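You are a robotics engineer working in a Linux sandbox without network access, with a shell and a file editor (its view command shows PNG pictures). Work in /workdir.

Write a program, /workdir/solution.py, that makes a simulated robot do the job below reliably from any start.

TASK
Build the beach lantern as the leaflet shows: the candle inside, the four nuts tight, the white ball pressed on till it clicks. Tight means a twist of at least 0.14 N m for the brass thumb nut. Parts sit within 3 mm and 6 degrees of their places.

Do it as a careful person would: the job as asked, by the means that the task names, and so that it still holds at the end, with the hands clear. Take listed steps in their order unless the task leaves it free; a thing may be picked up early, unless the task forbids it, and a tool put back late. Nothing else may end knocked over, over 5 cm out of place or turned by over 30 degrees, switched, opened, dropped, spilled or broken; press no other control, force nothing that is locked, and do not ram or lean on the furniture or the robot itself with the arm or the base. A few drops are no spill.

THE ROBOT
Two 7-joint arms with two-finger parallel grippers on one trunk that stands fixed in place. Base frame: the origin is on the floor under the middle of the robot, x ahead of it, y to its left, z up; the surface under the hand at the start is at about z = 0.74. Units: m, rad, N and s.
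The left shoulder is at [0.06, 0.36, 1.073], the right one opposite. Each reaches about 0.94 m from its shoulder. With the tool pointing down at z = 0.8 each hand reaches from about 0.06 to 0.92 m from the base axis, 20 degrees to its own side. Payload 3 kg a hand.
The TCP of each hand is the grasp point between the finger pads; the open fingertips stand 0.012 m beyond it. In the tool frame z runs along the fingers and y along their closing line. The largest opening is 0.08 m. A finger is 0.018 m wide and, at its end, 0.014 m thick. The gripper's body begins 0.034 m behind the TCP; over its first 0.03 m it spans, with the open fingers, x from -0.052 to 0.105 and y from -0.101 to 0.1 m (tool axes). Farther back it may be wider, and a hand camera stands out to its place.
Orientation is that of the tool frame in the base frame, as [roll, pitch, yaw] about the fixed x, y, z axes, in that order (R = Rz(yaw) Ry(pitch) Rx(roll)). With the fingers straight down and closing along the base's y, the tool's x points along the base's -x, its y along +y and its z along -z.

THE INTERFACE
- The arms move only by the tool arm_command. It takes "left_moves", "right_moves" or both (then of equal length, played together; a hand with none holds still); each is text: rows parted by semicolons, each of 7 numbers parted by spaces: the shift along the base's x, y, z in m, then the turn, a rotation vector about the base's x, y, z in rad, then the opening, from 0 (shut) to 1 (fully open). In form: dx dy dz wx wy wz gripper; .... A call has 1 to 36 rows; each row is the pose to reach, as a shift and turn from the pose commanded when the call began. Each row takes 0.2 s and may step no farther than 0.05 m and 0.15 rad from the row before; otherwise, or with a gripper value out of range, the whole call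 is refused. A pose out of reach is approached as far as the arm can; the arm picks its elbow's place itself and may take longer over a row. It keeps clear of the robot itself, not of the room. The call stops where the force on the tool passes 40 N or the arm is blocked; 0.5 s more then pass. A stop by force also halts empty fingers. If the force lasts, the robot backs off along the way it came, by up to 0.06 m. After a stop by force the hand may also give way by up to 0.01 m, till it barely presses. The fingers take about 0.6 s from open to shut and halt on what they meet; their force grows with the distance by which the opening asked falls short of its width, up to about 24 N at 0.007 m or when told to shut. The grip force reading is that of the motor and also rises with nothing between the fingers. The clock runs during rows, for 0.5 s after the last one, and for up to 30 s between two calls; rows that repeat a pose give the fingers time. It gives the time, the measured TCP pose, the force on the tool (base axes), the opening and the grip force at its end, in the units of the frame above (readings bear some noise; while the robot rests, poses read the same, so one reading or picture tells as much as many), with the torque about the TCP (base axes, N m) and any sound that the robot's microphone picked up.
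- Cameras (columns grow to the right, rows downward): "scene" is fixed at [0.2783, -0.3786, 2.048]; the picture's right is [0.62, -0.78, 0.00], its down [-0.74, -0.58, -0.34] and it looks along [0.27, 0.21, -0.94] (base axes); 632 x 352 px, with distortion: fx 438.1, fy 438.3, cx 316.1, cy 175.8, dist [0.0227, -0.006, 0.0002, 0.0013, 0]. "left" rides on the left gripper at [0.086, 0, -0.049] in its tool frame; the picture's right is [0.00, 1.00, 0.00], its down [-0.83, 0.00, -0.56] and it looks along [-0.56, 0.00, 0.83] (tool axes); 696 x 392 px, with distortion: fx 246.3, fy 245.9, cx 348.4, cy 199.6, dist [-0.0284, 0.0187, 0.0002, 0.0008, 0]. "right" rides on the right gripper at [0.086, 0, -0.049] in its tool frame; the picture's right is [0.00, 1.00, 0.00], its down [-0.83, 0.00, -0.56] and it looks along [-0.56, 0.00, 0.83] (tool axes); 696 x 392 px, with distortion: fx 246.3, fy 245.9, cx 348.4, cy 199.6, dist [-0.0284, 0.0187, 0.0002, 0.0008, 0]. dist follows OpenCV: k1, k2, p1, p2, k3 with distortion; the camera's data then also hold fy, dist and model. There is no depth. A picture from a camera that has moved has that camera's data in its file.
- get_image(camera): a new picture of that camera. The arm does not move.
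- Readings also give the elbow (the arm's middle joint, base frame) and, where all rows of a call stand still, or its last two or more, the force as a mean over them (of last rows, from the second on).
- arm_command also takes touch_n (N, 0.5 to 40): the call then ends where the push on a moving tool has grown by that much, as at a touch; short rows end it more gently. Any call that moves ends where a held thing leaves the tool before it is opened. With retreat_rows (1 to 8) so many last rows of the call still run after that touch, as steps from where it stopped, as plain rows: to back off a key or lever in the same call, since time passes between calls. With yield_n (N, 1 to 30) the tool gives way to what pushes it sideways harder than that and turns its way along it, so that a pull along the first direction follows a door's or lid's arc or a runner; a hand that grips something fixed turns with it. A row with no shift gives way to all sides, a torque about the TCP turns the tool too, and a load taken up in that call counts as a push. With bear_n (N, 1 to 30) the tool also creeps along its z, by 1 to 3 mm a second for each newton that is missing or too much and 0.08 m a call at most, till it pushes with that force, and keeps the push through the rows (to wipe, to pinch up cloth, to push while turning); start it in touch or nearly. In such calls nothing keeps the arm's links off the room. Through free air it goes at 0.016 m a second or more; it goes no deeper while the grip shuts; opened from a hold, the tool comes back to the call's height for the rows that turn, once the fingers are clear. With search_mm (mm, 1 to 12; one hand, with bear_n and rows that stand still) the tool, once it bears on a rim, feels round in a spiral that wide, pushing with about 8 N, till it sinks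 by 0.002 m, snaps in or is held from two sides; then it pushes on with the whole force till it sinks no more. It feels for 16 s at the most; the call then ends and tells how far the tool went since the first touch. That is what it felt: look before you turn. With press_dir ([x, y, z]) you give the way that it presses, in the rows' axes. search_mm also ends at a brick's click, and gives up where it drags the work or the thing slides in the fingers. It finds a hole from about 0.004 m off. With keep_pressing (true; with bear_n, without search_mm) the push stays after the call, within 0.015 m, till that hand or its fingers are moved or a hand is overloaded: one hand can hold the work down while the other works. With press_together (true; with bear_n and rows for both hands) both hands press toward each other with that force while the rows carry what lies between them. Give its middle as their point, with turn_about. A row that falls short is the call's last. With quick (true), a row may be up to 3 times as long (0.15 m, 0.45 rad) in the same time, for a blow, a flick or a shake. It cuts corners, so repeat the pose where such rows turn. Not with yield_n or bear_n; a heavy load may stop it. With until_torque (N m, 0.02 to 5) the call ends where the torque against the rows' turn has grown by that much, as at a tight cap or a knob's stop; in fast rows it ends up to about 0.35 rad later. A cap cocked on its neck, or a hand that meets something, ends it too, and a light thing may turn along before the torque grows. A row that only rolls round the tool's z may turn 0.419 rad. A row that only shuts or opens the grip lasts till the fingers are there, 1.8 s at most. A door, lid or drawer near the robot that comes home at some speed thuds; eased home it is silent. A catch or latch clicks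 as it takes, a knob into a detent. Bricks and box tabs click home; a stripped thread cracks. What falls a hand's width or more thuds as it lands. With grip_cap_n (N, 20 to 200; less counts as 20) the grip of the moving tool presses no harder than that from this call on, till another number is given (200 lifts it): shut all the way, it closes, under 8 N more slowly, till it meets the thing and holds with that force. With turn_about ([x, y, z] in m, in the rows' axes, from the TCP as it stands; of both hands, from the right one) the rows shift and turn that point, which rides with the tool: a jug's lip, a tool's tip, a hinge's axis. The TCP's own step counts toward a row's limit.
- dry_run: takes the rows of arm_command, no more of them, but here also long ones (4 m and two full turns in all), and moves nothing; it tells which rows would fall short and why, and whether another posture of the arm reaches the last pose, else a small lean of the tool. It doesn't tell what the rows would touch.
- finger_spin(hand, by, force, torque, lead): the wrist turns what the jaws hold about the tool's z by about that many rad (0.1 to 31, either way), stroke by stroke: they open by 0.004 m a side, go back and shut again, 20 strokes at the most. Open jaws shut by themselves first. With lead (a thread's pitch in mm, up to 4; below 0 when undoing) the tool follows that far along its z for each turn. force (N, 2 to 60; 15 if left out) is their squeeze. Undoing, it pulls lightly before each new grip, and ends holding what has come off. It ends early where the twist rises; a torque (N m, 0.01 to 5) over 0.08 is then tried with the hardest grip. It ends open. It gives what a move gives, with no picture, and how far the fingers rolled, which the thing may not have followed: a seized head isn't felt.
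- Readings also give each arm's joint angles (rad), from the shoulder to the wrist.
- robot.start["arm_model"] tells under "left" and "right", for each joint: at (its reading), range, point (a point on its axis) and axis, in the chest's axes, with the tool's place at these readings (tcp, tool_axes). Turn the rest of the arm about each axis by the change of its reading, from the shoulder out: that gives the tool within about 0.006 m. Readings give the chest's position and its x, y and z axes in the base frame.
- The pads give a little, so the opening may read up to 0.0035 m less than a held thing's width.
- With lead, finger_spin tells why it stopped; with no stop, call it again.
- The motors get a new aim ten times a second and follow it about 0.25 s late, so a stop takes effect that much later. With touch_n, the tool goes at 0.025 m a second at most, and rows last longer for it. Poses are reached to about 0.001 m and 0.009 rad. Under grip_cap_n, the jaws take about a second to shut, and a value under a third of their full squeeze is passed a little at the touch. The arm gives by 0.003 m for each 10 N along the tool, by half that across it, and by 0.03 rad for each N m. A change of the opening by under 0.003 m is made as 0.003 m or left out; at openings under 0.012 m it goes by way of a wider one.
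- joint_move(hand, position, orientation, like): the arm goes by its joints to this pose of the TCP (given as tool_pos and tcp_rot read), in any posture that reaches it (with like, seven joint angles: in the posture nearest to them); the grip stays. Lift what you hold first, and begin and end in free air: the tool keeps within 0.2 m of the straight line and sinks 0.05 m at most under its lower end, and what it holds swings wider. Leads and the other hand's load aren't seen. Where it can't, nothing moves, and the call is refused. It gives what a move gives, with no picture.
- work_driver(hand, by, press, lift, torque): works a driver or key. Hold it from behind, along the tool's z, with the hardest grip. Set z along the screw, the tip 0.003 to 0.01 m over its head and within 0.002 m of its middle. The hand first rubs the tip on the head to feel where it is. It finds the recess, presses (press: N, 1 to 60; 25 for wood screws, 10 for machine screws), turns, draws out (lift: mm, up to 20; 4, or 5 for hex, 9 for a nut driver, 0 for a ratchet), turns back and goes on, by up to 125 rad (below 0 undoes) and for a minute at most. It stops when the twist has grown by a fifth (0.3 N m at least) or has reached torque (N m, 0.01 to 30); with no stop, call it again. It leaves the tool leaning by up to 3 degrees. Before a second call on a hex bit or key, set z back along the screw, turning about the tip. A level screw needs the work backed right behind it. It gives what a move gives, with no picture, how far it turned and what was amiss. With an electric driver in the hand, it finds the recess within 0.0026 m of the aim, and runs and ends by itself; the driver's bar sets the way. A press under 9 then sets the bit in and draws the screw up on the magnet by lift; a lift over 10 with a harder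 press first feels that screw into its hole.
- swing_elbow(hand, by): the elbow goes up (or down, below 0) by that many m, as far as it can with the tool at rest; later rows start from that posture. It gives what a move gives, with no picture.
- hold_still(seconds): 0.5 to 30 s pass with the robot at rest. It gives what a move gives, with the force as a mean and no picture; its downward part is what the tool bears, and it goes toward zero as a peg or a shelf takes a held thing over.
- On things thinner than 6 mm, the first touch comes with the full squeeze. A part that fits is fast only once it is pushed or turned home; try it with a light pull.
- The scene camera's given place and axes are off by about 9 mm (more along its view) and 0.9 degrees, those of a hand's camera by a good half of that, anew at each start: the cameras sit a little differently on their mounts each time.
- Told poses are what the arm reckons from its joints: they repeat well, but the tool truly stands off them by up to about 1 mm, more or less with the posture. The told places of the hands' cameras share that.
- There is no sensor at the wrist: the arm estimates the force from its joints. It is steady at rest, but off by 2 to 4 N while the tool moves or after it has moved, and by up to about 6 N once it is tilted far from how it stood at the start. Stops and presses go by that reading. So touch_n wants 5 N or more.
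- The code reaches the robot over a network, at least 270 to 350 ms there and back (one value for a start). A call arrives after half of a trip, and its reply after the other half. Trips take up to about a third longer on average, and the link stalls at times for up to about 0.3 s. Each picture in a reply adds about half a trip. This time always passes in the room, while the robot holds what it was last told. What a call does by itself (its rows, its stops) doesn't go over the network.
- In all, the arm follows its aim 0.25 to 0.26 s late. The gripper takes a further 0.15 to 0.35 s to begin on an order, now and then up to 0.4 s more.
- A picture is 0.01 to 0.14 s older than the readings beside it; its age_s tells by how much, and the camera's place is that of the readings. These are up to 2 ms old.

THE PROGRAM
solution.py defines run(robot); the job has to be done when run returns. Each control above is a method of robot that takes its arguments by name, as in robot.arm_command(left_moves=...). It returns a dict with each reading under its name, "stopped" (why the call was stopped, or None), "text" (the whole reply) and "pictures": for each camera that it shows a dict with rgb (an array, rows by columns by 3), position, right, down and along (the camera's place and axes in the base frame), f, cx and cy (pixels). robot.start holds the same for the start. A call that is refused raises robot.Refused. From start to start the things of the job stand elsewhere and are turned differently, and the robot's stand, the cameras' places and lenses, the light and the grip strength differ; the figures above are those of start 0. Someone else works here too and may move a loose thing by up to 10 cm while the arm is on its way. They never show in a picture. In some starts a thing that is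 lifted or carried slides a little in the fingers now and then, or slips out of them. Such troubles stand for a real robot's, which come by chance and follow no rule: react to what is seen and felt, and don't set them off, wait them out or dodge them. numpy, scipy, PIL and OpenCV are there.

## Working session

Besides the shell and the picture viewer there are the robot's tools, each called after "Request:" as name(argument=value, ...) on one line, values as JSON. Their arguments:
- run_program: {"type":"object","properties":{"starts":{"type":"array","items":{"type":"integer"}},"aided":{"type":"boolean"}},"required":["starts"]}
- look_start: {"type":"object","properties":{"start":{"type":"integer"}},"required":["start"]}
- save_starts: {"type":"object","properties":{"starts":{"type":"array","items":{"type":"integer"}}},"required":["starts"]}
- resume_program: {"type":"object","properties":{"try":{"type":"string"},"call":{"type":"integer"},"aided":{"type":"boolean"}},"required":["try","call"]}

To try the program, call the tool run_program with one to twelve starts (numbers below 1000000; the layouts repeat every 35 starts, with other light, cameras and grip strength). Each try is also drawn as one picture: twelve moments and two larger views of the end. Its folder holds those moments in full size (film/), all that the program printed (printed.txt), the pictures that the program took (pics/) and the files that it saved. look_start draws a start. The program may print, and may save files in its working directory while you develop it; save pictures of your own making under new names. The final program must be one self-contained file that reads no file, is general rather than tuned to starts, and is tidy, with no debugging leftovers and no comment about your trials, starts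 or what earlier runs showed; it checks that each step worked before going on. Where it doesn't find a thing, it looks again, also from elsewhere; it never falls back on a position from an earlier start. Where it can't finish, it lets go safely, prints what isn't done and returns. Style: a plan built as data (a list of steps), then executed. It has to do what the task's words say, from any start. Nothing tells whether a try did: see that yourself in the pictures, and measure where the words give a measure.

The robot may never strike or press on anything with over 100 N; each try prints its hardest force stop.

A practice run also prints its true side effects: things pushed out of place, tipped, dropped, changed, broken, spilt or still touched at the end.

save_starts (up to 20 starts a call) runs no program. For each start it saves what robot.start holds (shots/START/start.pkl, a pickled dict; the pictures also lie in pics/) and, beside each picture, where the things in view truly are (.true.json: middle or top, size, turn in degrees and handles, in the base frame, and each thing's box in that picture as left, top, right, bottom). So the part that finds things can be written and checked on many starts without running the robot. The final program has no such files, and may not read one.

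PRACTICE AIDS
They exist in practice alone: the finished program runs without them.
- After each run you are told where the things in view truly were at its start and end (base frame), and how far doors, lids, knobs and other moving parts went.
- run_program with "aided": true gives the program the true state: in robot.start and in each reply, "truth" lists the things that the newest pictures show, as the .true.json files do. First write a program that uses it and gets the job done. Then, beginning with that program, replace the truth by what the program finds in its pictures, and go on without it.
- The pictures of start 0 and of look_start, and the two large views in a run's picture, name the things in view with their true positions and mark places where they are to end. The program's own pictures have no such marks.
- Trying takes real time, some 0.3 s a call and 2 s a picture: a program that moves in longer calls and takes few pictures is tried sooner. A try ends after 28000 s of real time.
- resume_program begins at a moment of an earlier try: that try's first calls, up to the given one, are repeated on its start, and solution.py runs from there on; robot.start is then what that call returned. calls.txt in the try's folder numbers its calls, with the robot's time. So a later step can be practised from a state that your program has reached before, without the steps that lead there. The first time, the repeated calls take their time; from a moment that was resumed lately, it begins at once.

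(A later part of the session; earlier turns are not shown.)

```bash
cd /workdir; cat src/20_shapes.py src/25_parts.py src/40_arm.py
```

```text
# ---------------------------------------------------------------------------------------------
# Shapes
# ---------------------------------------------------------------------------------------------

class Solid:
    """A convex body, given by its corners."""

    def __init__(self, corners):
        self.corners = np.asarray(corners, float)
        self.hull = ConvexHull(self.corners)
        self.planes = np.unique(self.hull.equations.round(7), axis=0)

    def distance(self, points):
        """Distance of the points from the body; it comes out short beside an edge."""
        return (points @ self.planes[:, :3].T + self.planes[:, 3]).max(axis=1)

    def hides(self, eye, points, margin):
        """Which points the body, grown by the margin, hides from the eye."""
        start = self.planes[:, :3] @ eye + self.planes[:, 3] - margin
        slope = (points - eye) @ self.planes[:, :3].T
        crossing = -start / np.where(np.abs(slope) < 1e-12, 1e-12, slope)
        enters = np.where(slope < 0, crossing, 0.0).max(axis=1)
        leaves = np.where(slope >= 0, crossing, 1.0).min(axis=1)
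        return enters < np.minimum(leaves, 1.0)

    @cached_property
    def wire(self):
        """Points along the edges, for clearance checks."""
        return np.array([sample[0] for sample in self.edges(0.005)] + list(self.corners))

    def edges(self, spacing, least=1):
        """Samples along the edges, each a point, a tangent and the two faces' normals."""
        normals = self.hull.equations[:, :3]
        samples = []
        for face, others in enumerate(self.hull.neighbors):
            for k, other in enumerate(others):
                if other > face and normals[face] @ normals[other] < 0.9999:
                    a, b = self.corners[np.delete(self.hull.simplices[face], k)]
                    faces = sorted((normals[face], normals[other]), key=lambda n: (-round(n[2], 3), abs(n[1])))
                    samples += edge_samples(a, b, *faces, spacing, least)
        return samples


def edge_samples(a, b, face, other_face, spacing, least=1):
    count = max(least, int(round(np.linalg.norm(b - a) / spacing)))
    return [(a + (b - a) * (k + 1) / (count + 1), unit(b - a), face, other_face) for k in range(count)]


def box(xs, ys, zs):
    return Solid(list(itertools.product(xs, ys, zs)))


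def slab(half_x, half_y, bottom, top):
    return box((-half_x, half_x), (-half_y, half_y), (bottom, top))


def mirrored(*corners):
    """A body with these corners on all four sides of its z axis."""
    return Solid([(x * sx, y * sy, z) for x, y, z in corners for sx, sy in CORNERS])


def circle(radius, z, centre=(0, 0), sides=32):
    angles = np.arange(sides) * 2 * np.pi / sides
    return np.c_[centre[0] + radius * np.cos(angles), centre[1] + radius * np.sin(angles),
                 np.full(sides, z)]


def square(half, z, centre=(0, 0)):
    return np.array([(centre[0] + half * x, centre[1] + half * y, z) for x, y in CORNERS])


def turned(*profile, centre=(0, 0), sides=32):
    """A convex body of revolution through the (radius, height) pairs."""
    return Solid(np.vstack([circle(radius, z, centre, sides) for radius, z in profile]))


def opening(loop, spacing):
    """Edge samples of a hole in a top face; its loop runs anticlockwise."""
    samples = []
    for a, b in zip(loop, np.roll(loop, -1, axis=0)):
        samples += edge_samples(a, b, UP, unit(np.cross(UP, b - a)), spacing)
    return samples


class Shape:
    """What a thing looks like: its solids, the edges to fit, and the colour lost across them.

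    Without a tone, any change of colour counts as an edge.
    """

    def __init__(self, solids, holes=(), tone=None, spacing=0.003, keep=None, least=1):
        self.solids = solids
        self.tone = tone
        self.wire = np.vstack([solid.wire for solid in solids])
        self.height = self.wire[:, 2].max()
        samples = [s for solid in solids for s in solid.edges(spacing, least)]
        samples = [s for s in samples if keep is None or keep(s[0])]
        samples += [s for loop in holes for s in opening(loop, spacing)]
        self.point, self.tangent, self.face, self.other_face = np.array(samples).swapaxes(0, 1)
        self.sharp = dot(self.face, self.other_face) < 0.6

    def outline(self, eye):
        """The edges that the eye sees: points, tangents and directions off the nearer face."""
        sight = unit(eye - self.point)
        facing, other_facing = dot(self.face, sight), dot(self.other_face, sight)
        crease = self.sharp & (np.minimum(facing, other_facing) > (0.12 if self.tone is None else 0)) & (facing > 0.12)
        rim = (facing * other_facing <= 0) & ~(self.sharp & (np.maximum(facing, other_facing) < 0.05))
        for solid in self.solids:
            hidden = solid.hides(eye, self.point, -0.0004)
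            crease, rim = crease & ~hidden, rim & ~hidden
        seen = np.where((facing > 0)[:, None], self.face, self.other_face)
        beyond = np.where((facing > 0)[:, None], self.other_face, self.face)
        outward = unit(beyond - seen * dot(seen, beyond)[:, None])
        outward = np.where(rim[:, None], unit(self.face + self.other_face), outward)
        use = crease | rim
        return self.point[use], self.tangent[use], outward[use]



# ---------------------------------------------------------------------------------------------
# The hand and the parts (a part's frame has its origin in the middle of its underside)
# ---------------------------------------------------------------------------------------------

TABLE = 0.74
FULL_OPENING = 0.08
FINGER_TIP = 0.012
CORNERS = ((1, 1), (-1, 1), (-1, -1), (1, -1))
EDGE_FLOOR = 0.02
FIXED = 1e-6
ASKEW = (0.002, 0.1, 0.1)       # doubt about the height and the leans of a part that doesn't stand straight

MOUNT = pose((0.086, 0, -0.048), turn((0, -0.5978, 0)) @ turn(QUARTER * UP))
HAND = [mirrored((0.024, 0.04, -0.034), (0.02, 0.102, -0.034), (0.033, 0.04, -0.1), (0.025, 0.102, -0.1)),
        box((-0.053, 0), (-0.017, 0.017), (-0.085, -0.038)),
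        Solid([(x, y, z) for y in (-0.022, 0.022)
               for x, z in ((0.02, -0.1), (0.02, -0.08), (0.088, -0.041), (0.108, -0.062), (0.093, -0.081))]),
        mirrored((0.044, 0.025, -0.108), (0.029, 0.092, -0.11), (0.046, 0.03, -0.15), (0.029, 0.092, -0.14)),
        turned((0.05, -0.15), (0.06, -0.18), (0.06, -0.3), sides=8)]
# The wrist's frame has z back along the forearm, and y along the hinge toward the robot's middle.
WRIST = [turned((0.062, 0), (0.062, 0.15), sides=12),
         Solid(turned((0.06, -0.062), (0.06, 0.135), sides=12).corners[:, (0, 2, 1)])]


def finger_solids(gap, margin=0.0):
    profile = ((0, 0.012), (0.014, 0.012), (0.026, -0.034), (0.006, -0.034), (0, -0.012))
    return [Solid([(x * (0.009 + margin), side * (gap / 2 + y), z) for x in (-1, 1) for y, z in profile])
            for side in (1, -1)]


def stance(position, yaw=0.0, tilt=0.0):
    """A tool pose. At yaw 0 the camera is on the robot's side; tilt swings the fingers from it."""
    return pose(position, turn(yaw * UP) @ turn((0, -tilt, 0)) @ FINGERS_DOWN)


def untilted(tool):
    return stance(tool[:3, 3], np.arctan2(-tool[0, 1], tool[1, 1]))


@dataclass(eq=False)
class Kind:
    """A kind of part: how it looks, how it is searched for and how it is held."""

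    name: str
    shape: Shape
    tint: str                   # its colour
    marks: list                 # the outline, and any holes, that it shows from all sides
    turns: int = 0              # how many ways round it looks alike; 0 if it is round
    rest: float = 0.0           # how high above the table it stands at first
    count: int = 1
    width: float = 0.0          # between the pads
    spare: float = 0.008        # room left at each pad when the fingers go round it
    grips: list = ()            # tool poses in its frame
    play: tuple = (0.0005, FIXED, FIXED, FIXED)     # doubt about its height, leans and turn at rest
    slack: float = 0.09         # the lean up to which it is gripped as if it stood straight
    sway: float = 0.02          # how far it may swing between the pads
    windows: tuple = (6, 4, 3, 2, 1.5)              # pixels within which its edges are sought, round by round
    proof: float = 0.45         # the share of its edges that have to show for it to count as found
    crown: Shape = None         # what shows of it from afar, if the rest is hidden
    falls: tuple = ()           # the leans at which it comes to rest when it topples
    waist: float = 0.0          # the height at which it is gripped then
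    steady: float = 0.0         # the lean from which it surely drops back onto its foot

    @property
    def opening(self):
        return min(self.width + 2 * self.spare, FULL_OPENING)


@dataclass(eq=False)
class Part:
    kind: Kind
    place: np.ndarray

    @property
    def stands(self):
        """Whether it is taken as it is, without being stood up first."""
        return lean_of(self.place) < 0.22 or not self.kind.waist

    @property
    def askew(self):
        return lean_of(self.place) > self.kind.slack

    @property
    def settled(self):
        """Its pose, less any slight lean."""
        return self.place if self.askew else level(self.place)

    @property
    def play(self):
        return (*ASKEW, self.kind.play[3]) if self.askew else self.kind.play

    @property
    def middle(self):
        return carry(self.place, self.kind.shape.height / 2 * UP)

    def bodies(self, frame=np.eye(4)):
        return [(solid, frame @ self.place) for solid in self.kind.shape.solids]


def ways_round(kind, place):
    """The poses in which a part fills a place equally well."""
    count = kind.turns or 24
    return [place @ upright(0, 0, 0, 2 * np.pi * k / count) for k in range(count)]


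def overturned(kind, place):
    """The pose in which a part fills the same place end for end."""
    return place @ pose(kind.shape.height * UP, turn((np.pi, 0, 0)))


def leaning(kind, spot, yaw, lean):
    """The pose of a part that rests on the table with its middle over the spot and its top toward the yaw."""
    return resting(kind, upright(*spot[:2, 3], 0, yaw) @ twist((0, 0, 0, 0, lean, 0)) @ pose(-kind.shape.height / 2 * UP))


def clearance(kind, place):
    return carry(place, kind.shape.wire)[:, 2].min() - TABLE


def resting(kind, place, way=UP):
    """The pose, shifted to or fro along the way till the part touches the table."""
    return shifted(place, -clearance(kind, place) * way / way[2])


RODS = [(0.047 * x, 0.047 * y) for x, y in CORNERS]
BLUE, GREEN = np.array([-0.2, 0, 1.0]), np.array([-1.0, 1.2, -0.2])
BASE_TOP, ROD_TOP = 0.02, 0.137
NUT_GRIP = 0.0155
TILTS = (0, 0.15, 0.3, 0.42, 0.53, -0.15, -0.3, -0.45, -0.6, -0.72)


def straight_rim(top):
    """Keeps a plate's upper edges, less the rounded corners; shadows blur the lower ones."""
    return lambda p: abs(p[2] - top) < 1e-6 and min(abs(p[:2])) < 0.056 < max(abs(p[:2]))


def lowest_grip(tilt):
    """The height of the tool at which a corner of a finger just clears the table."""
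    return 0.0018 + FINGER_TIP * np.cos(tilt) + 0.009 * abs(np.sin(tilt))


def round_grips(height=0.0):
    return [stance(max(height, lowest_grip(tilt)) * UP, yaw, tilt)
            for yaw in np.arange(24) * np.pi / 12 for tilt in TILTS]


def cramped_grips(kind):
    """More grips for a round part, also off its middle, for places where the hand has little room."""
    height = min(grip[2, 3] for grip in kind.grips)
    return [stance(max(height, lowest_grip(tilt)) * UP + off * heading(yaw), yaw, tilt)
            for yaw in np.arange(48) * np.pi / 24 for tilt in TILTS for off in (-0.005, 0, 0.005)
            if off * tilt <= 0]


BASE = Kind(
    "base",
    Shape([slab(0.063, 0.063, 0, BASE_TOP)]
          + [turned((0.0028, BASE_TOP), (0.0028, ROD_TOP), centre=rod, sides=6) for rod in RODS],
          [circle(0.0243, BASE_TOP)], BLUE, 0.004, straight_rim(BASE_TOP)),
    "blue", [square(0.063, BASE_TOP)], turns=4, width=0.005, spare=0.012,
    play=(0.0005, 0.002, 0.002, 0.1), slack=0.035,
    grips=[stance((*rod, 0.113), np.arctan2(rod[1], rod[0]) + side * QUARTER) for rod in RODS for side in (1, -1)])
ROD = Kind(
    "rod", Shape([turned((0.0024, 0.1), (0.0024, ROD_TOP - 0.001), (0.0016, ROD_TOP), sides=12)],
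                 spacing=0.002, keep=lambda p: p[2] > 0.101), "pale", [])
CUP = Kind(
    "cup", Shape([turned((0.0226, 0), (0.0226, 0.0176))]),
    "brass", [circle(0.022, 0.012)], width=0.046, grips=round_grips(0.017))
CANDLE = Kind(
    "candle", Shape([turned((0.0198, 0), (0.0198, 0.0505), (0.0185, 0.052))]),
    "pale", [circle(0.0195, 0.052)], width=0.04, grips=round_grips(0.042))
POST_TOP = [square(0.009, 0.104), circle(0.0032, 0.104, sides=10),
            square(0.002, 0.104, (0.007, 0)), square(0.002, 0.104, (0, 0.007))]
POST = Kind(
    "post", Shape([slab(0.009, 0.009, 0, 0.104)], POST_TOP[1:2], spacing=0.002,
                  keep=lambda p: max(p[:2]) < 0.008 or min(abs(p[:2])) > 0.0028),
    "pale", [circle(0.01, 0.104)], turns=1, rest=0.01, count=4, width=0.018, spare=0.006,
    play=(0.0005, 0.004, 0.004, 0.05), windows=(2.5, 2, 1.5), proof=0.6,
    grips=[stance((0, 0, 0.0985), k * QUARTER) for k in range(4)], waist=0.088)
PANE = Kind(
    "pane", Shape([slab(0.041, 0.0015, 0, 0.099)], tone=GREEN, spacing=0.005, least=5),
    "green", [square(1, 0.096) * (0.041, 0.0015, 1)], turns=2, rest=0.006, count=4, width=0.003,
    play=(0.0005, 0.04, 0.005, 0.1), proof=0.5,
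    crown=Shape([slab(0.041, 0.0015, 0, 0.099)], tone=GREEN, spacing=0.005, least=5, keep=lambda p: p[2] > 0.07),
    grips=[stance((x, 0, z), yaw, tilt) for x in (0, -0.022, 0.022) for z in (0.09, 0.094) for yaw in (0, np.pi)
           for tilt in (0, 0.1, 0.2, -0.1, -0.2)])
EDGE_ON = Shape(PANE.shape.solids, tone=np.array([-0.7, 1.5, -0.7]), spacing=0.004, least=5)
FRAME = Kind(
    "top frame",
    Shape([slab(0.063, 0.063, 0, 0.01)], [circle(0.03, 0.01)] + [circle(0.0032, 0.01, rod, 8) for rod in RODS],
          BLUE, 0.004, straight_rim(0.01)),
    "blue", [square(0.063, 0.01), circle(0.03, 0.01)], turns=4, width=0.034, spare=0.006,
    play=(0.0005, 0.002, 0.002, 0.1), slack=0.035,
    grips=[stance(0.046 * heading(k * QUARTER) + lowest_grip(tilt) * UP, (k + side) * QUARTER, tilt)
           for k in range(4) for side in (1, -1) for tilt in (0, 0.15, 0.3, -0.15, -0.3)])
NUT = Kind(
    "nut", Shape([turned((0.009, 0), (0.009, 0.011), (0.008, 0.012), sides=20)], [circle(0.0025, 0.012, sides=10)]),
    "brass", [circle(0.009, 0.009)], count=4, width=0.018, spare=0.006, grips=round_grips(NUT_GRIP),
    falls=(0.55, QUARTER), waist=0.006, steady=0.7)
HOOD = Kind(
    "hood",
    Shape([turned((0.029, 0), (0.029, 0.007)), turned((0.038, 0.007), (0.038, 0.008), (0.0145, 0.0235)),
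           turned((0.0145, 0.0235), (0.0145, 0.0405)), turned((0.019, 0.0405), (0.019, 0.0415), (0.003, 0.0456)),
           turned((0.0027, 0.0456), (0.0027, 0.0525), (0.0008, 0.056), sides=12)]),
    "copper", [circle(0.038, 0.012)], width=0.038, grips=round_grips(0.041),
    falls=(0.25,), proof=0.6, waist=0.041, steady=0.6)
BALL = Kind(
    "ball",
    Shape([turned(*[(0.011 * np.cos(a), 0.0105 + 0.011 * np.sin(a)) for a in np.linspace(-1.2, 1.4, 10)], sides=20)]),
    "pale", [circle(0.011, 0.011)], width=0.022, spare=0.006, sway=FIXED, grips=round_grips())
STRIP = Kind(
    "strip", Shape([slab(0.018, 0.085, 0, 0.008)], spacing=0.004, keep=lambda p: p[2] > 0.007),
    "beech", [square(1, 0.008) * (0.018, 0.085, 1)], turns=2)
LEAFLET = Kind(
    "leaflet",
    Shape([Solid([(x, y, z) for y in (-0.209, 0.209) for x, z in ((0, 0), (0.156, 0.3), (0.2, 0))])],
          tone=BLUE, spacing=0.01, keep=lambda p: p[0] < 0.14 and p[2] > 1.9 * p[0] - 0.001),
    "pale", [square(1, 0) * (0.02, 0.209, 1) + (0.02, 0, 0)], turns=1)
KINDS = (BASE, FRAME, POST, PANE, HOOD, CANDLE, CUP, NUT, BALL)

# How a part that has slipped from the fingers may be found instead.
LYING_POST = replace(POST, marks=[square(1, 0.018) * (0.052, 0.009, 1)], turns=2, rest=0.003, proof=0.68)
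LYING_HOOD = replace(HOOD, marks=[circle(0.032, 0.028)], falls=(2.08, 2.47), proof=0.45)
OTHERWISE = {POST: (replace(POST, rest=0), LYING_POST), HOOD: (LYING_HOOD,)}


# ---------------------------------------------------------------------------------------------
# The arms
# ---------------------------------------------------------------------------------------------

PITCH_MM = 0.8


class Posture:
    """About how an arm stands at a tool pose, with its elbow up."""

    def __init__(self, tool, shoulder, side):
        axis = tool[:3, 2]
        plumb = axis[2] < -0.9995
        flange = forearm = tool[:3, 3] - 0.207 * axis - shoulder
        for _ in range(3):
            outward = unit(flange * (1, 1, 0) if plumb else forearm - axis * (forearm @ axis))
            centre = flange - 0.088 * outward
            reach, azimuth = np.linalg.norm(centre), np.arctan2(centre[1], centre[0])
            pitch = 0.2117 + np.arccos(min(1, (reach ** 2 + 0.0476) / (0.7856 * reach))) - np.arcsin(centre[2] / reach)
            forearm = np.cos(pitch) * heading(azimuth) - np.sin(pitch) * UP
        ahead, aside, _ = outward @ tool[:3, :3]
        hinge = tool[:3, :3] @ (aside, -ahead, 0)
        self.reach, self.centre, self.forearm, self.inward = reach, shoulder + centre, forearm, -side * hinge
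        self.bend = np.arctan2(forearm @ outward, forearm @ axis)
        self.roll = np.arccos(np.clip(hinge @ heading(azimuth + QUARTER), -1, 1))
        self.turn = wrapped(np.arctan2(-aside, -ahead) + side * QUARTER / 2)     # from the middle of its range
        # With a tilted tool and a nearly straight wrist the arm would swing about.
        self.calm = plumb or (self.bend > 0.22 and self.roll < 1.3)
        self.possible = self.calm and 0.25 < reach < 0.714 and abs(self.turn) < 2.65

    @property
    def wrist(self):
        return pose(self.centre, np.c_[np.cross(self.forearm, self.inward), self.inward, -self.forearm])


class Arm:
    """One arm, with what is known of its tool and its camera."""

    def __init__(self, robot, name):
        self.robot, self.name = robot, name
        self.side = 1 if name == "left" else -1
        self.shoulder = np.array([0.06, 0.36 * self.side, 1.073])
        self.home = stance((0.38, 0.38 * self.side, 1.05))
        self.gate = stance((0.55, 0.34 * self.side, 1.05))      # here a twist of the arm hardly moves its elbow
        self.mount_error = np.eye(4)
        self.wood = unit(np.array([1.0, 0.62, 0.27]))
        self.bias = np.eye(4)
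        self.opening = FULL_OPENING
        self.held = None
        self.source = None      # the tool pose at which it took what it holds
        self.heard = ""
        self.note(robot.start)
        self.tool = self.reading
        # Small differences from the usual mount are only the readings' noise.
        offset = (inverse(self.reading @ MOUNT) @ camera_pose(robot.start["pictures"][name]))[:3, 3]
        self.mount = MOUNT @ pose(offset * (np.abs(offset) > 0.0025))

    def note(self, reply):
        self.reply = reply
        self.reading = pose(reply[self.name + "_tool_pos"],
                            Rotation.from_euler("xyz", reply[self.name + "_tcp_rot"]).as_matrix())
        self.gap = reply[self.name + "_finger_gap"]
        self.joints = np.array(reply[self.name + "_joint angles"])
        self.heard += reply.get("heard") or ""

    def look(self):
        """Takes a picture; its camera data also tell best where the tool stands."""
        view = View(self.robot.get_image(camera=self.name)["pictures"][self.name], self)
        self.tool = view.tool
        self.bias = inverse(self.reading) @ view.tool
        return view

    def azimuth(self, tool):
        return np.arctan2(*(tool[:3, 3] - self.shoulder)[1::-1])

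    def posture(self, tool):
        return Posture(tool, self.shoulder, self.side)

    def wrist_turn(self, tool):
        return self.posture(tool).turn

    def elbow_y(self, tool):
        """About where the elbow is at a pose; a turn of the wrist takes it along a little."""
        flange = tool @ pose(-0.207 * UP)
        return (flange[1, 3] - 0.44 * np.sin(self.azimuth(flange))
                - 0.022 * (self.wrist_turn(tool) - self.side * QUARTER / 2))

    def strain(self, tool):
        """How awkward a pose is, and the way up from it; infinite if out of reach or near the other hand."""
        here = self.posture(tool)
        if not here.possible or min(self.side * carry(tool, [(0, 0, 0), (0, 0, -0.207)])[:, 1]) < -0.16:
            return np.inf
        above = self.posture(shifted(tool, (0.99 - tool[2, 3]) * UP))
        if not above.possible:
            return np.inf
        return (15 * max(0, here.reach - 0.65, above.reach - 0.65) + 0.12 * max(0, abs(here.turn) - 0.8) ** 2
                + np.linalg.norm(tool[:2, 2]) * (2.5 + 10 * max(0, 0.45 - here.bend)) + 0.7 * here.roll)

    def vantage(self, place, height):
        """A point at the height, about over a place, that is within easy reach and away from the walls."""
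        x, y = min(place[0, 3], 0.74), self.side * np.clip(self.side * place[1, 3], -0.13, 0.4)
        offset = np.array([x, y]) - self.shoulder[:2]
        return np.append(self.shoulder[:2] + unit(offset) * np.clip(np.linalg.norm(offset), 0.46, 0.7), height)

    def line(self, start, goal, step):
        """Poses from start to goal, no farther apart than step; the wrist keeps to its range."""
        yaws = [self.wrist_turn(p) + self.azimuth(p) - self.side * QUARTER / 2 for p in (start, goal)]
        lean, last_lean = (turn(-yaw * UP) @ p[:3, :3] for yaw, p in zip(yaws, (start, goal)))
        swing, shift = turn_vector(last_lean @ lean.T), goal[:3, 3] - start[:3, 3]
        angle = np.linalg.norm((yaws[1] - yaws[0]) * UP + swing)
        count = max(1, int(np.ceil(max(np.linalg.norm(shift) / step, angle / 0.13))))
        return [pose(start[:3, 3] + k * shift,
                     turn((yaws[0] + k * (yaws[1] - yaws[0])) * UP) @ turn(k * swing) @ lean)
                for k in np.arange(1, count + 1) / count]

    def play(self, poses, **options):
        """Runs one call through the poses and tells whether it was stopped."""
        rows = [(*(p[:3, 3] - self.tool[:3, 3]), *turn_vector(p[:3, :3] @ self.tool[:3, :3].T),
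                 self.opening / FULL_OPENING) for p in poses]
        text = "; ".join(" ".join(f"{value:.5f}" for value in row) for row in rows)
        self.note(self.robot.arm_command(**{self.name + "_moves": text}, **options))
        stopped = bool(self.reply["stopped"])
        self.tool = self.reading @ self.bias if stopped or "bear_n" in options else poses[-1]
        return stopped

    def follow(self, poses, **options):
        """Runs through any number of poses and tells whether it was stopped."""
        while poses:
            turned_by = np.cumsum([np.linalg.norm(turn_vector(b[:3, :3] @ a[:3, :3].T))
                                   for a, b in zip([self.tool] + poses, poses[:36])])
            count = int((turned_by < 3).sum())
            if self.play(poses[:count], **options):
                return True
            poses = poses[count:]
        return False

    def go(self, *goals, step=0.04, first=()):
        """Moves through free air along straight lines, resting at each goal."""
        poses = list(first)
        for goal in goals:
            poses += self.line(poses[-1] if poses else self.tool, goal, step) + [goal]
        if self.follow(poses):
            raise Trouble(f"the {self.name} hand was stopped on its way")
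        if np.linalg.norm((self.reading @ self.bias - self.tool)[:3, 3]) > 0.006:
            self.tool = self.reading @ self.bias
            raise Trouble(f"the {self.name} hand fell short")

    def twist_for(self, goal):
        """By how much the upper arm's two roll joints are set too far against each other for a goal.

        That swings the elbow aside; when the arm reaches far, it should keep a little inward.
        """
        wanted = -self.side * np.clip(2 * (apart(goal, pose(self.shoulder)) - 0.55), 0, 0.3)
        return self.joints[0] - self.joints[2] - wanted

    def untwist(self, goal):
        excess = self.twist_for(goal)
        if abs(excess) > 0.15:
            with contextlib.suppress(self.robot.Refused):
                self.note(self.robot.joint_move(
                    hand=self.name, position=list(self.reply[self.name + "_tool_pos"]),
                    orientation=list(self.reply[self.name + "_tcp_rot"]),
                    like=(self.joints + 0.65 * excess * np.array([-1, 0, 1, 0, 0, 0, 0])).tolist()))
                self.tool = self.reading @ self.bias

    def aim(self, place):
        """The tool pose that brings the held part into a place.

        The wrist can't make very small turns, so then the part's underside alone is aimed.
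        """
        tool = place @ inverse(self.held.place)
        if np.linalg.norm(turn_vector(tool[:3, :3] @ self.tool[:3, :3].T)) < 0.012:
            return pose(place[:3, 3] - self.tool[:3, :3] @ self.held.place[:3, 3], self.tool[:3, :3])
        return tool

    def holds(self):
        """Whether the fingers still have what they took."""
        return self.held is not None and 0.4 * self.held.kind.width < self.gap < self.held.kind.width + 0.005

    def feel(self, goal, step=0.004, force=6):
        """Moves gently to the goal and tells whether it touched something on the way."""
        return self.follow(self.line(self.tool, goal, step) + [goal], touch_n=force)

    def set_fingers(self, opening):
        self.opening = opening
        self.play([self.tool])

    def spin(self, angle, torque, floor):
        """Screws the nut between the fingers down, and rolls the open hand back, no lower than the floor.

        Gives the angle that the fingers went, and whether the twist reached the torque.
        """
        rotation = self.tool[:3, :3]
        self.note(self.robot.finger_spin(hand=self.name, by=float(angle), force=45, torque=torque, lead=PITCH_MM))
        went, tight = abs(self.reply.get("fingers rolled", 0)), "torque asked for" in (self.reply["stopped"] or "")
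        self.opening = NUT.opening
        x, y, z = self.look().tool[:3, 3]
        self.go(pose((x, y, max(z, floor)), rotation))
        return went, tight
```

```bash
cd /workdir; cat /tmp/sh.py /tmp/z2.py /tmp/off.py; sed -n 560,625p runs/033_start229/calls.txt | cut -c1-170; ls runs/033_start229 runs/033_start229/film; cat runs/033_start229/printed.txt | tail -20
```

```text
import sys
exec(open('/workdir/tools/show.py').read().split("if __name__")[0])
run=sys.argv[1]
ims=[rot(cv2.imread(picfile(run,int(c)))) for c in sys.argv[2:]]
mont(ims,'/workdir/view/a.png',2,1.0,sys.argv[2:])
exec(open('/tmp/off.py').read())
def crop(run,c,cx=348,cy=150,w=110,h=100,s=1.5):
    im=rot(cv2.imread(picfile(run,c))); return cv2.resize(im[cy-h:cy+h,cx-w:cx+w],None,fx=s,fy=s,interpolation=cv2.INTER_CUBIC)
if __name__=='__main__':
    r=sys.argv[1]; L=[int(a) for a in sys.argv[2:]]
    mont([crop(r,a) for a in L],'/workdir/view/a.png',4,1.0,[str(a) for a in L])
import sys
exec(open('/workdir/tools/show.py').read().split("if __name__")[0])
def mm(v, k=1e3): return ",".join("%g" % (round(x * k, 1) + 0.0) for x in v)
def six(m): return mm(m[:3, 3]) + " " + mm(np.degrees(turn_vector(m[:3, :3])), 1)
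class Off:
    def __init__(s,run):
        s.run=run; s.arms={h:FakeArm(h) for h in('left','right')}
        s.calls=[int(l.split()[0]) for l in open(f'/workdir/runs/{run}/calls.txt') if 'get_image' in l]
        f=f'/tmp/cal_{run}.pkl'
        if os.path.exists(f):
            d=pickle.load(open(f,'rb'))
            for h,a in s.arms.items(): a.mount_error,a.wood=d[h]
        else:
            V=[s.view(c) for c in s.calls[:19]]
            for a in s.arms.values(): a.wood=unit(np.median([v.wood for v in V[:9] if v.arm is a],axis=0))
            plates=[(kind, likeliest(V[:9], kind, ((0.3, 1.0), (-0.6, 0.36)))) for kind in (BASE, FRAME)]
            print('cal',calibrate(V,plates).share)
            pickle.dump({h:(a.mount_error,a.wood) for h,a in s.arms.items()},open(f,'wb'))
    def view(s,c,gap=0.08):
        f=picfile(s.run,c); a=s.arms['left' if 'left' in f else 'right']; a.gap=gap
        v=from_png(f,a); v.call=c; return v
560 1802.7 s get_image
561 1805.8 s arm_command
562 1807.4 s arm_command
563 1807.8 s get_image
564 1809.4 s arm_command
565 1811.0 s arm_command
566 1811.3 s get_image
567 1811.9 s get_image
568 1815.9 s arm_command
569 1820.2 s arm_command
570 1820.5 s get_image
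571 1823.8 s arm_command
572 1824.2 s get_image
573 1826.7 s arm_command
574 1828.2 s arm_command
575 1830.3 s arm_command
576 1831.9 s arm_command
577 1834.4 s arm_command
578 1838.1 s arm_command
579 1842.4 s arm_command
580 1842.7 s get_image
581 1846.5 s arm_command
582 1846.8 s get_image
583 1849.7 s arm_command
584 1850.0 s get_image
585 1853.1 s arm_command
586 1854.4 s joint_move
587 1857.2 s arm_command
588 1857.5 s get_image
589 1861.3 s arm_command
590 1861.6 s get_image
591 1864.3 s arm_command
592 1868.2 s arm_command
593 1868.6 s get_image
594 1872.4 s arm_command
595 1872.7 s get_image
596 1876.0 s arm_command
597 1877.6 s joint_move
598 1880.5 s arm_command
599 1880.9 s get_image
600 1884.8 s arm_command
601 1885.1 s get_image
602 1892.0 s arm_command
603 1892.4 s get_image
604 1895.7 s arm_command
605 1896.0 s get_image
606 1898.5 s arm_command
607 1900.0 s arm_command
608 1903.3 s arm_command
609 1907.0 s arm_command
610 1907.3 s get_image
611 1909.1 s arm_command
612 1909.4 s get_image
613 1912.2 s arm_command
614 1912.5 s get_image
615 1915.1 s arm_command
616 1915.5 s get_image
617 1917.3 s arm_command
618 1919.4 s arm_command
619 1919.8 s get_image
620 1921.5 s arm_command
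621 1921.9 s get_image
622 1924.7 s arm_command
623 1925.1 s get_image
624 1927.8 s arm_command
625 1928.1 s get_image
runs/033_start229:
calls.txt
film
film.png
pics
printed.txt
solution.py

runs/033_start229/film:
00_0s.png
01_53s.png
02_139s.png
03_265s.png
04_453s.png
05_708s.png
06_1074s.png
07_1413s.png
08_1816s.png
09_2352s.png
10_2892s.png
11_3511s.png
Could not set the ball on the hood's pin: the right hand was stopped on its way.
Could not set the ball on the hood's pin: the ball won't go in.
Could not set the ball on the hood's pin: the ball won't go in.
Could not set the ball on the hood's pin: the ball won't go in.
Could not set the ball on the hood's pin: the ball won't go in.
Could not set the ball on the hood's pin: the ball won't go in.
Could not set the ball on the hood's pin: the ball won't go in.
Could not set the ball on the hood's pin: the ball won't go in.
Could not set the ball on the hood's pin: no ball is to be seen.
Could not set the ball on the hood's pin: the ball won't go in.
Could not set the ball on the hood's pin: the ball won't go in.
Could not set the ball on the hood's pin: the ball won't go in.
Not done: set the ball on the hood's pin; press the ball till it clicks.
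```

```bash
cd /workdir; ls runs/033_start229/pics | tail -150 | tr '\n' ' '; python3 /tmp/z2.py 033_start229 570 572 603 605 610 612 614 616; cat tools/show.py | head -40
```

```text
802_right.json 802_right.png 805_right.json 805_right.png 807_right.json 807_right.png 809_right.json 809_right.png 811_right.json 811_right.png 820_left.json 820_left.png 822_left.json 822_left.png 824_left.json 824_left.png 827_left.json 827_left.png 829_left.json 829_left.png 832_right.json 832_right.png 834_right.json 834_right.png 838_right.json 838_right.png 840_right.json 840_right.png 842_right.json 842_right.png 844_right.json 844_right.png 849_right.json 849_right.png 851_right.json 851_right.png 853_right.json 853_right.png 856_right.json 856_right.png 859_right.json 859_right.png 861_right.json 861_right.png 863_right.json 863_right.png 865_right.json 865_right.png 868_right.json 868_right.png 870_right.json 870_right.png 872_right.json 872_right.png 874_right.json 874_right.png 877_right.json 877_right.png 879_right.json 879_right.png 881_right.json 881_right.png 883_right.json 883_right.png 886_right.json 886_right.png 888_right.json 888_right.png 890_right.json 890_right.png 892_right.json 892_right.png 895_right.json 895_right.png 897_right.json 897_right.png 899_right.json 899_right.png 901_right.json 901_right.png 910_left.json 910_left.png 912_left.json 912_left.png 914_left.json 914_left.png 918_left.json 918_left.png 920_left.json 920_left.png 923_right.json 923_right.png 926_right.json 926_right.png 930_right.json 930_right.png 932_right.json 932_right.png 934_right.json 934_right.png 936_right.json 936_right.png 941_right.json 941_right.png 943_right.json 943_right.png 945_right.json 945_right.png 947_right.json 947_right.png 950_right.json 950_right.png 952_right.json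 952_right.png 954_right.json 954_right.png 956_right.json 956_right.png 959_right.json 959_right.png 961_right.json 961_right.png 963_right.json 963_right.png 965_right.json 965_right.png 968_right.json 968_right.png 970_right.json 970_right.png 972_right.json 972_right.png 974_right.json 974_right.png 977_right.json 977_right.png 979_right.json 979_right.png 981_right.json 981_right.png 983_right.json 983_right.png 986_right.json 986_right.png 988_right.json 988_right.png 990_right.json 990_right.png 992_right.json 992_right.png """show.py RUN fit [fit ...]   overlays; 'cNNN' shows a whole picture"""
exec(open('/workdir/tools/data.py').read())
BYNAME={k.name:k for k in (BASE,ROD,CUP,CANDLE,POST,PANE,FRAME,NUT,HOOD,BALL)}
def dev(run): return pickle.load(open(f'/workdir/runs/{run}/dev.pkl','rb'))
def getview(run,info):
    call,name,gap,me,wood=info; a=FakeArm(name); a.gap=gap; a.mount_error=me; a.wood=wood
    v=from_png(picfile(run,call),a); v.call=call; return v
def picfile(run,call):
    calls=[int(l.split()[0]) for l in open(f'/workdir/runs/{run}/calls.txt') if 'get_image' in l]
    files=sorted((f for f in glob.glob(f'/workdir/runs/{run}/pics/*t.png') if '/000_' not in f),key=lambda f:int(f.split('/')[-1].split('_')[0]))
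    return files[calls.index(call)-len(calls)]
def dots(v,P,size=440):
    c=np.round((P.min(0)+P.max(0))/2); half=int(np.ptp(P,axis=0).max()/2+14); scale=size/(2*half+1)
    im=cv2.resize(cv2.getRectSubPix(np.clip(bgr(v)*1.2,0,255).astype('u1'),(2*half+1,2*half+1),tuple(c.astype(float))),(size,size),interpolation=cv2.INTER_CUBIC)
    for p in P: cv2.circle(im,tuple((((p-c+half+0.5)*scale-0.5)*4).round().astype(int)),4,(255,0,255),-1,cv2.LINE_AA,2)
    return rot(im)
def tile(v,K,pl,size=440):
    s=Sighting(v,K.shape,lambda x:inverse(v.camera)@pl); P=s.predict(None)
    c=np.round((P.min(0)+P.max(0))/2); half=int(np.ptp(P,axis=0).max()/2+12)
    return cv2.resize(overlay(v,[(K.shape,pl)],half,size/(2*half+1),centre=c),(size,size))
if __name__=='__main__':
    ims=[];L=[]
    for a in sys.argv[1:]:
        if '_' in a: run=a; D=dev(run); continue
        if a[0]=='c': ims.append(rot(cv2.imread(picfile(run,int(a[1:])))))
        elif D['fits'][int(a)][0]=='group':
            how,infos,parts,around,_=D['fits'][int(a)]; v=getview(run,infos[-1]); P=[Part(BYNAME[n],p) for n,p in parts]; A=P+[Part(BYNAME[n],p) for n,p in around]
            px=np.vstack([Sighting(v,q.kind.shape,lambda x:inverse(v.camera)@q.place,[b for o in A if o is not q and o.kind is not BASE for b in o.bodies()]).predict(None) for q in P])
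            ims.append(dots(v,px))
        else:
            how,infos,kind,p0,p1=D['fits'][int(a)]; ims.append(tile(getview(run,infos[-1]),BYNAME[kind],p1))
        L.append(run[-2:]+':'+a)
    mont(ims,'/workdir/view/a.png',2 if any(i.shape[1]>500 for i in ims) else 3,1.0,L)
```

View /workdir/view/a.png

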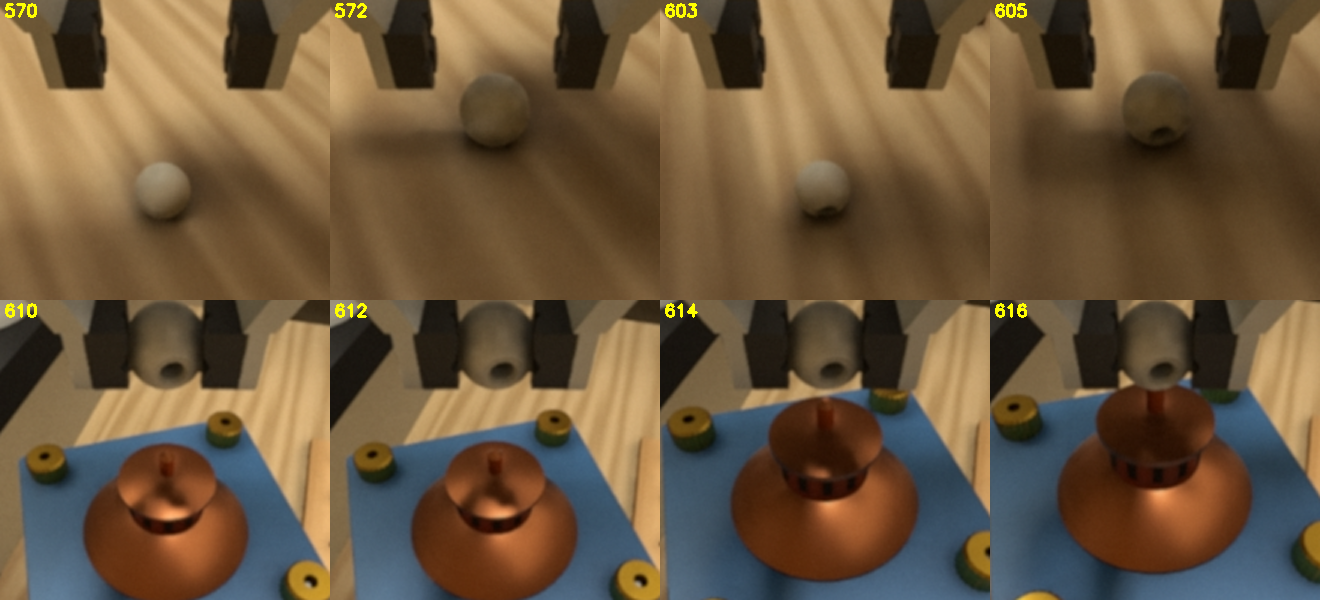

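```bash
cd /workdir; cat src/00_head.py src/10_geometry.py src/30_vision.py
```

```text
"""Builds the beach lantern: cup, candle, posts, panes, top frame, nuts, hood and ball.

The hand cameras find the parts by colour and then fit each part's edges to the picture.
The same fit calibrates the cameras and measures how a part sits in the fingers.
"""
import contextlib
import itertools
from dataclasses import dataclass, replace
from functools import cached_property

import cv2
import numpy as np
from scipy import ndimage
from scipy.spatial import ConvexHull, cKDTree
from scipy.spatial.transform import Rotation


class Trouble(Exception):
    """Something did not go as it should; the step may be tried again."""


# ---------------------------------------------------------------------------------------------
# Poses (4 x 4 matrices; lengths in m, angles in rad)
# ---------------------------------------------------------------------------------------------

UP = np.array([0.0, 0.0, 1.0])
QUARTER = np.pi / 2
FINGERS_DOWN = np.diag([-1.0, 1.0, -1.0])
inverse = np.linalg.inv


def turn(vector):
    return Rotation.from_rotvec(vector).as_matrix()


def turn_vector(matrix):
    return Rotation.from_matrix(matrix).as_rotvec()


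def pose(position=(0, 0, 0), rotation=None):
    result = np.eye(4)
    result[:3, 3] = position
    if rotation is not None:
        result[:3, :3] = rotation
    return result


def upright(x, y, z, yaw=0.0):
    return pose((x, y, z), turn(yaw * UP))


def twist(six):
    return pose(six[:3], turn(six[3:]))


def shifted(frame, shift):
    return pose(frame[:3, 3] + shift, frame[:3, :3])


def carry(frame, points):
    return np.asarray(points) @ frame[:3, :3].T + frame[:3, 3]


def yaw_of(frame):
    return np.arctan2(frame[1, 0], frame[0, 0])


def level(frame):
    return upright(*frame[:3, 3], yaw_of(frame))


def lean_of(frame):
    return np.arccos(np.clip(frame[2, 2], -1, 1))


def wrapped(angle, period=2 * np.pi):
    return (angle + period / 2) % period - period / 2


def unit(vectors):
    return vectors / (np.linalg.norm(vectors, axis=-1, keepdims=True) + 1e-12)


def dot(a, b):
    return (a * b).sum(axis=-1)


def heading(angle):
    return np.array([np.cos(angle), np.sin(angle), 0.0])


def apart(a, b):
    """Level distance between two poses."""
    return np.linalg.norm(a[:2, 3] - b[:2, 3])


# ---------------------------------------------------------------------------------------------
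# Pictures and edge fitting
# ---------------------------------------------------------------------------------------------

def camera_pose(picture):
    left, _, right = np.linalg.svd(np.array([picture[k] for k in ("right", "down", "along")]).T)
    return pose(picture["position"], left @ right)


class View:
    """A hand camera's picture, with the places that it was taken from."""

    def __init__(self, picture, arm):
        self.arm = arm
        self.gap = arm.gap
        self.held = arm.held and replace(arm.held)
        self.light = (np.asarray(picture["rgb"], np.float32) / 255) ** 2.2
        self.told = camera_pose(picture)
        self.tool = self.told @ inverse(arm.mount)
        self.focal = np.array([picture["f"], picture.get("fy", picture["f"])])
        self.centre = np.array([picture["cx"], picture["cy"]])
        self.distortion = picture.get("dist", np.zeros(5))

    @property
    def camera(self):
        return self.told @ self.arm.mount_error

    def pixels(self, points):
        """Where points in the camera's frame show; far off the picture if they are behind it."""
        k1, k2, p1, p2, k3 = self.distortion
        x, y = (np.clip(points[..., k] / np.maximum(points[..., 2], 1e-4), -3, 3) for k in (0, 1))
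        r2 = x * x + y * y
        radial = 1 + r2 * (k1 + r2 * (k2 + r2 * k3))
        bent = np.stack([x * radial + 2 * p1 * x * y + p2 * (r2 + 2 * x * x),
                         y * radial + p1 * (r2 + 2 * y * y) + 2 * p2 * x * y], axis=-1)
        return np.where((r2 < 4)[..., None], bent * self.focal + self.centre, -1e4)

    def project(self, points):
        return self.pixels(carry(inverse(self.camera), points))

    def inside(self, pixels, border=4):
        return ((pixels > border) & (pixels < np.array(self.light.shape[1::-1]) - 1 - border)).all(axis=-1)

    @cached_property
    def fingers(self):
        return [(solid, self.tool) for solid in finger_solids(self.gap, 0.003)]

    @property
    def load(self):
        return self.held.bodies(self.tool) if self.held else []

    @property
    def hand(self):
        return self.fingers + self.load

    @cached_property
    def wood(self):
        """The colour of the table, in linear light and of unit length."""
        pixels = self.project(grid(TABLE, (0.4, 0.84), (-0.5, 0.33), 0.01))
        colours = unit(sample(self.light, pixels)[self.inside(pixels)])
        return unit(np.median(np.vstack([colours] + [self.arm.wood] * 150), axis=0))

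    def tint(self, name):
        """How surely each pixel has the named colour."""
        log = np.log(cv2.GaussianBlur(self.light, (0, 0), 0.7) / self.wood.astype(np.float32) + 0.003) / 2.2
        red, yellow = log[..., 0] - log[..., 1], log[..., 1] - log[..., 2]
        dark = ramp(np.median(log[..., 1]) - log[..., 1], 0.8, 1.2) * ramp(red, 0, 0.1)
        return {"blue": ramp(-yellow, 0.4, 0.6),
                "green": ramp(-red, 0.15, 0.35) * ramp(yellow - red, 0.05, 0.2) * ramp(yellow, -0.5, -0.35),
                "pale": ramp(-red - yellow, 0.08, 0.25) * ramp(red, -0.4, -0.3),
                "brass": np.maximum(ramp(yellow, 0.15, 0.5), dark),
                "copper": ramp(red, 0.15, 0.35),
                "beech": ramp(red, 0, 0.06) * ramp(-red, -0.2, -0.12)}[name]

    def clear_of(self, bodies):
        """A mask that is zero where the bodies show."""
        mask = np.ones(self.light.shape[:2], np.uint8)
        for solid, place in bodies:
            points = carry(inverse(self.camera) @ place, solid.wire)
            pixels = self.pixels(points)
            pixels = pixels[pixels[:, 0] > -1e3]
            if len(pixels):
                cv2.fillConvexPoly(mask, cv2.convexHull(pixels.round().astype(np.int32)), 0)
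        return cv2.erode(mask, np.ones((5, 5)))


def ramp(values, low, high):
    return np.clip((values - low) / (high - low), 0, 1)


def grid(z, xs, ys, cell):
    return np.stack(np.meshgrid(np.arange(*xs, cell), np.arange(*ys, cell), [z], indexing="ij"), axis=-1)[:, :, 0]


def sample(image, pixels, how=cv2.INTER_LINEAR):
    pixels = pixels.astype(np.float32)
    return cv2.remap(image, pixels[..., 0], pixels[..., 1], how)


class Sighting:
    """One shape in one view; frame(x) gives its pose in the camera's frame for the unknowns x."""

    def __init__(self, view, shape, frame, blockers=()):
        self.view, self.shape, self.frame, self.blockers = view, shape, frame, blockers
        self.points = self.found = self.normals = self.contrast = None

    def predict(self, x):
        """Works out where the unhidden edges should show, and their outward normals."""
        view, frame = self.view, self.frame(x)
        points, tangents, outward = self.shape.outline(inverse(frame)[:3, 3])
        pixels = view.pixels(carry(frame, points))
        use = view.inside(pixels, 6)
        for solid, place in self.view.fingers + list(self.blockers):
            camera = inverse(place) @ view.camera
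            use &= ~solid.hides(camera[:3, 3], carry(camera @ frame, points), 0.0008)
        points, pixels = points[use], pixels[use]
        along = view.pixels(carry(frame, points + 1e-4 * tangents[use])) - pixels
        normals = unit(along[:, ::-1] * (1, -1))
        off = view.pixels(carry(frame, points + 1e-4 * outward[use])) - pixels
        self.points, self.normals = points, normals * np.sign(dot(off, normals))[:, None]
        return pixels

    def strength(self, pixels, offsets):
        """How strong an edge lies at each offset along the normals."""
        line = pixels[:, None] + self.normals[:, None] * offsets[None, :, None]
        across = (self.normals[:, ::-1] * (1, -1))[:, None]
        inner, outer = (sum(sample(self.view.light, line + side * self.normals[:, None] + k * across,
                                   cv2.INTER_CUBIC) for k in (-0.8, 0, 0.8)) / 3 for side in (-0.5, 0.5))
        brightness = np.linalg.norm(inner, axis=-1).mean(axis=1) + 0.01
        step = (inner - outer) / brightness[:, None, None]
        if self.shape.tone is not None:
            return np.maximum(step @ self.shape.tone, 0)
        # Grain and shadows only change how much of the wood's colour there is, so that counts less.
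        wood = self.view.wood
        return np.linalg.norm(step - 0.8 * (step @ wood)[..., None] * wood, axis=-1)

    def search(self, x, window):
        """Finds the edge that lies best within so many pixels of each predicted one."""
        pixels = self.predict(x)
        if not len(pixels):
            self.found, self.contrast = pixels, np.zeros(0)
            return
        offsets = np.arange(-window - 1.5, window + 1.51, 0.25)
        strength = self.strength(pixels, offsets)
        peaks = (strength >= ndimage.maximum_filter1d(strength, 5, axis=1)) & (np.abs(offsets) <= window)
        best = (strength * peaks * np.exp(-0.5 * (offsets / window) ** 2)).argmax(axis=1)
        rows = np.arange(len(best))
        self.contrast = strength[rows, best] * peaks[rows, best]
        weight = np.maximum(strength - 0.6 * self.contrast[:, None], 0) * (np.abs(offsets - offsets[best, None]) <= 1.5)
        self.found = pixels + self.normals * (weight @ offsets / (weight.sum(axis=1) + 1e-9))[:, None]

    @property
    def strong(self):
        return self.contrast > EDGE_FLOOR

    def misses(self, x):
        """Pixels between the predicted and the found edges."""
        return dot(self.view.pixels(carry(self.frame(x), self.points)) - self.found, self.normals)

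    def support(self, x):
        """How clearly the edges show; the few that run across the picture count as much as all together."""
        clear = ramp(self.contrast, 0, 0.15) * (np.abs(self.misses(x)) < 1.2)
        crosswise = self.normals[:, 1] ** 2
        return clear @ crosswise / (crosswise.sum() + 1e-6) + clear.sum() / max(1, len(clear))


class Fit:
    """Fits unknowns, known to be zero within their spreads, to the edges of some sightings.

    One more unknown takes up the part of a pixel by which all outlines seem swollen or shrunk.
    """

    def __init__(self, sightings, spreads, windows=(5, 3, 2, 1.5), start=None):
        spreads = np.append(spreads, 0.3)
        x = np.zeros(len(spreads)) if start is None else np.append(start, 0)

        def misses(values):
            return [s.misses(values[:-1]) + values[-1] for s in sightings]

        for window in windows:
            for sighting in sightings:
                sighting.search(x[:-1], window)
            strong = np.concatenate([s.strong for s in sightings])
            miss = np.concatenate(misses(x))
            slopes = np.array([(np.concatenate(misses(x + 1e-6 * e)) - miss) / 1e-6 for e in np.eye(len(x))]).T
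            step = np.zeros(len(x))
            for scale in np.geomspace(window, max(0.6, window / 3), 6):
                weight = strong / (1 + ((miss + slopes @ step) / scale) ** 2) ** 2
                information = slopes.T @ (slopes * weight[:, None]) + np.diag(spreads ** -2)
                step = -np.linalg.solve(information, slopes.T @ (weight * miss) + x / spreads ** 2)
            x = x + step
        self.x = x[:-1]
        self.surprise = ((x / spreads) ** 2).sum()
        agreeing = [s.strong & (np.abs(miss) < 0.9) for s, miss in zip(sightings, misses(x))]
        self.count = int(sum(a.sum() for a in agreeing))
        self.share = self.count / max(1, sum(len(a) for a in agreeing))
        self.shares = [a.mean() if len(a) else 0.0 for a in agreeing]
```

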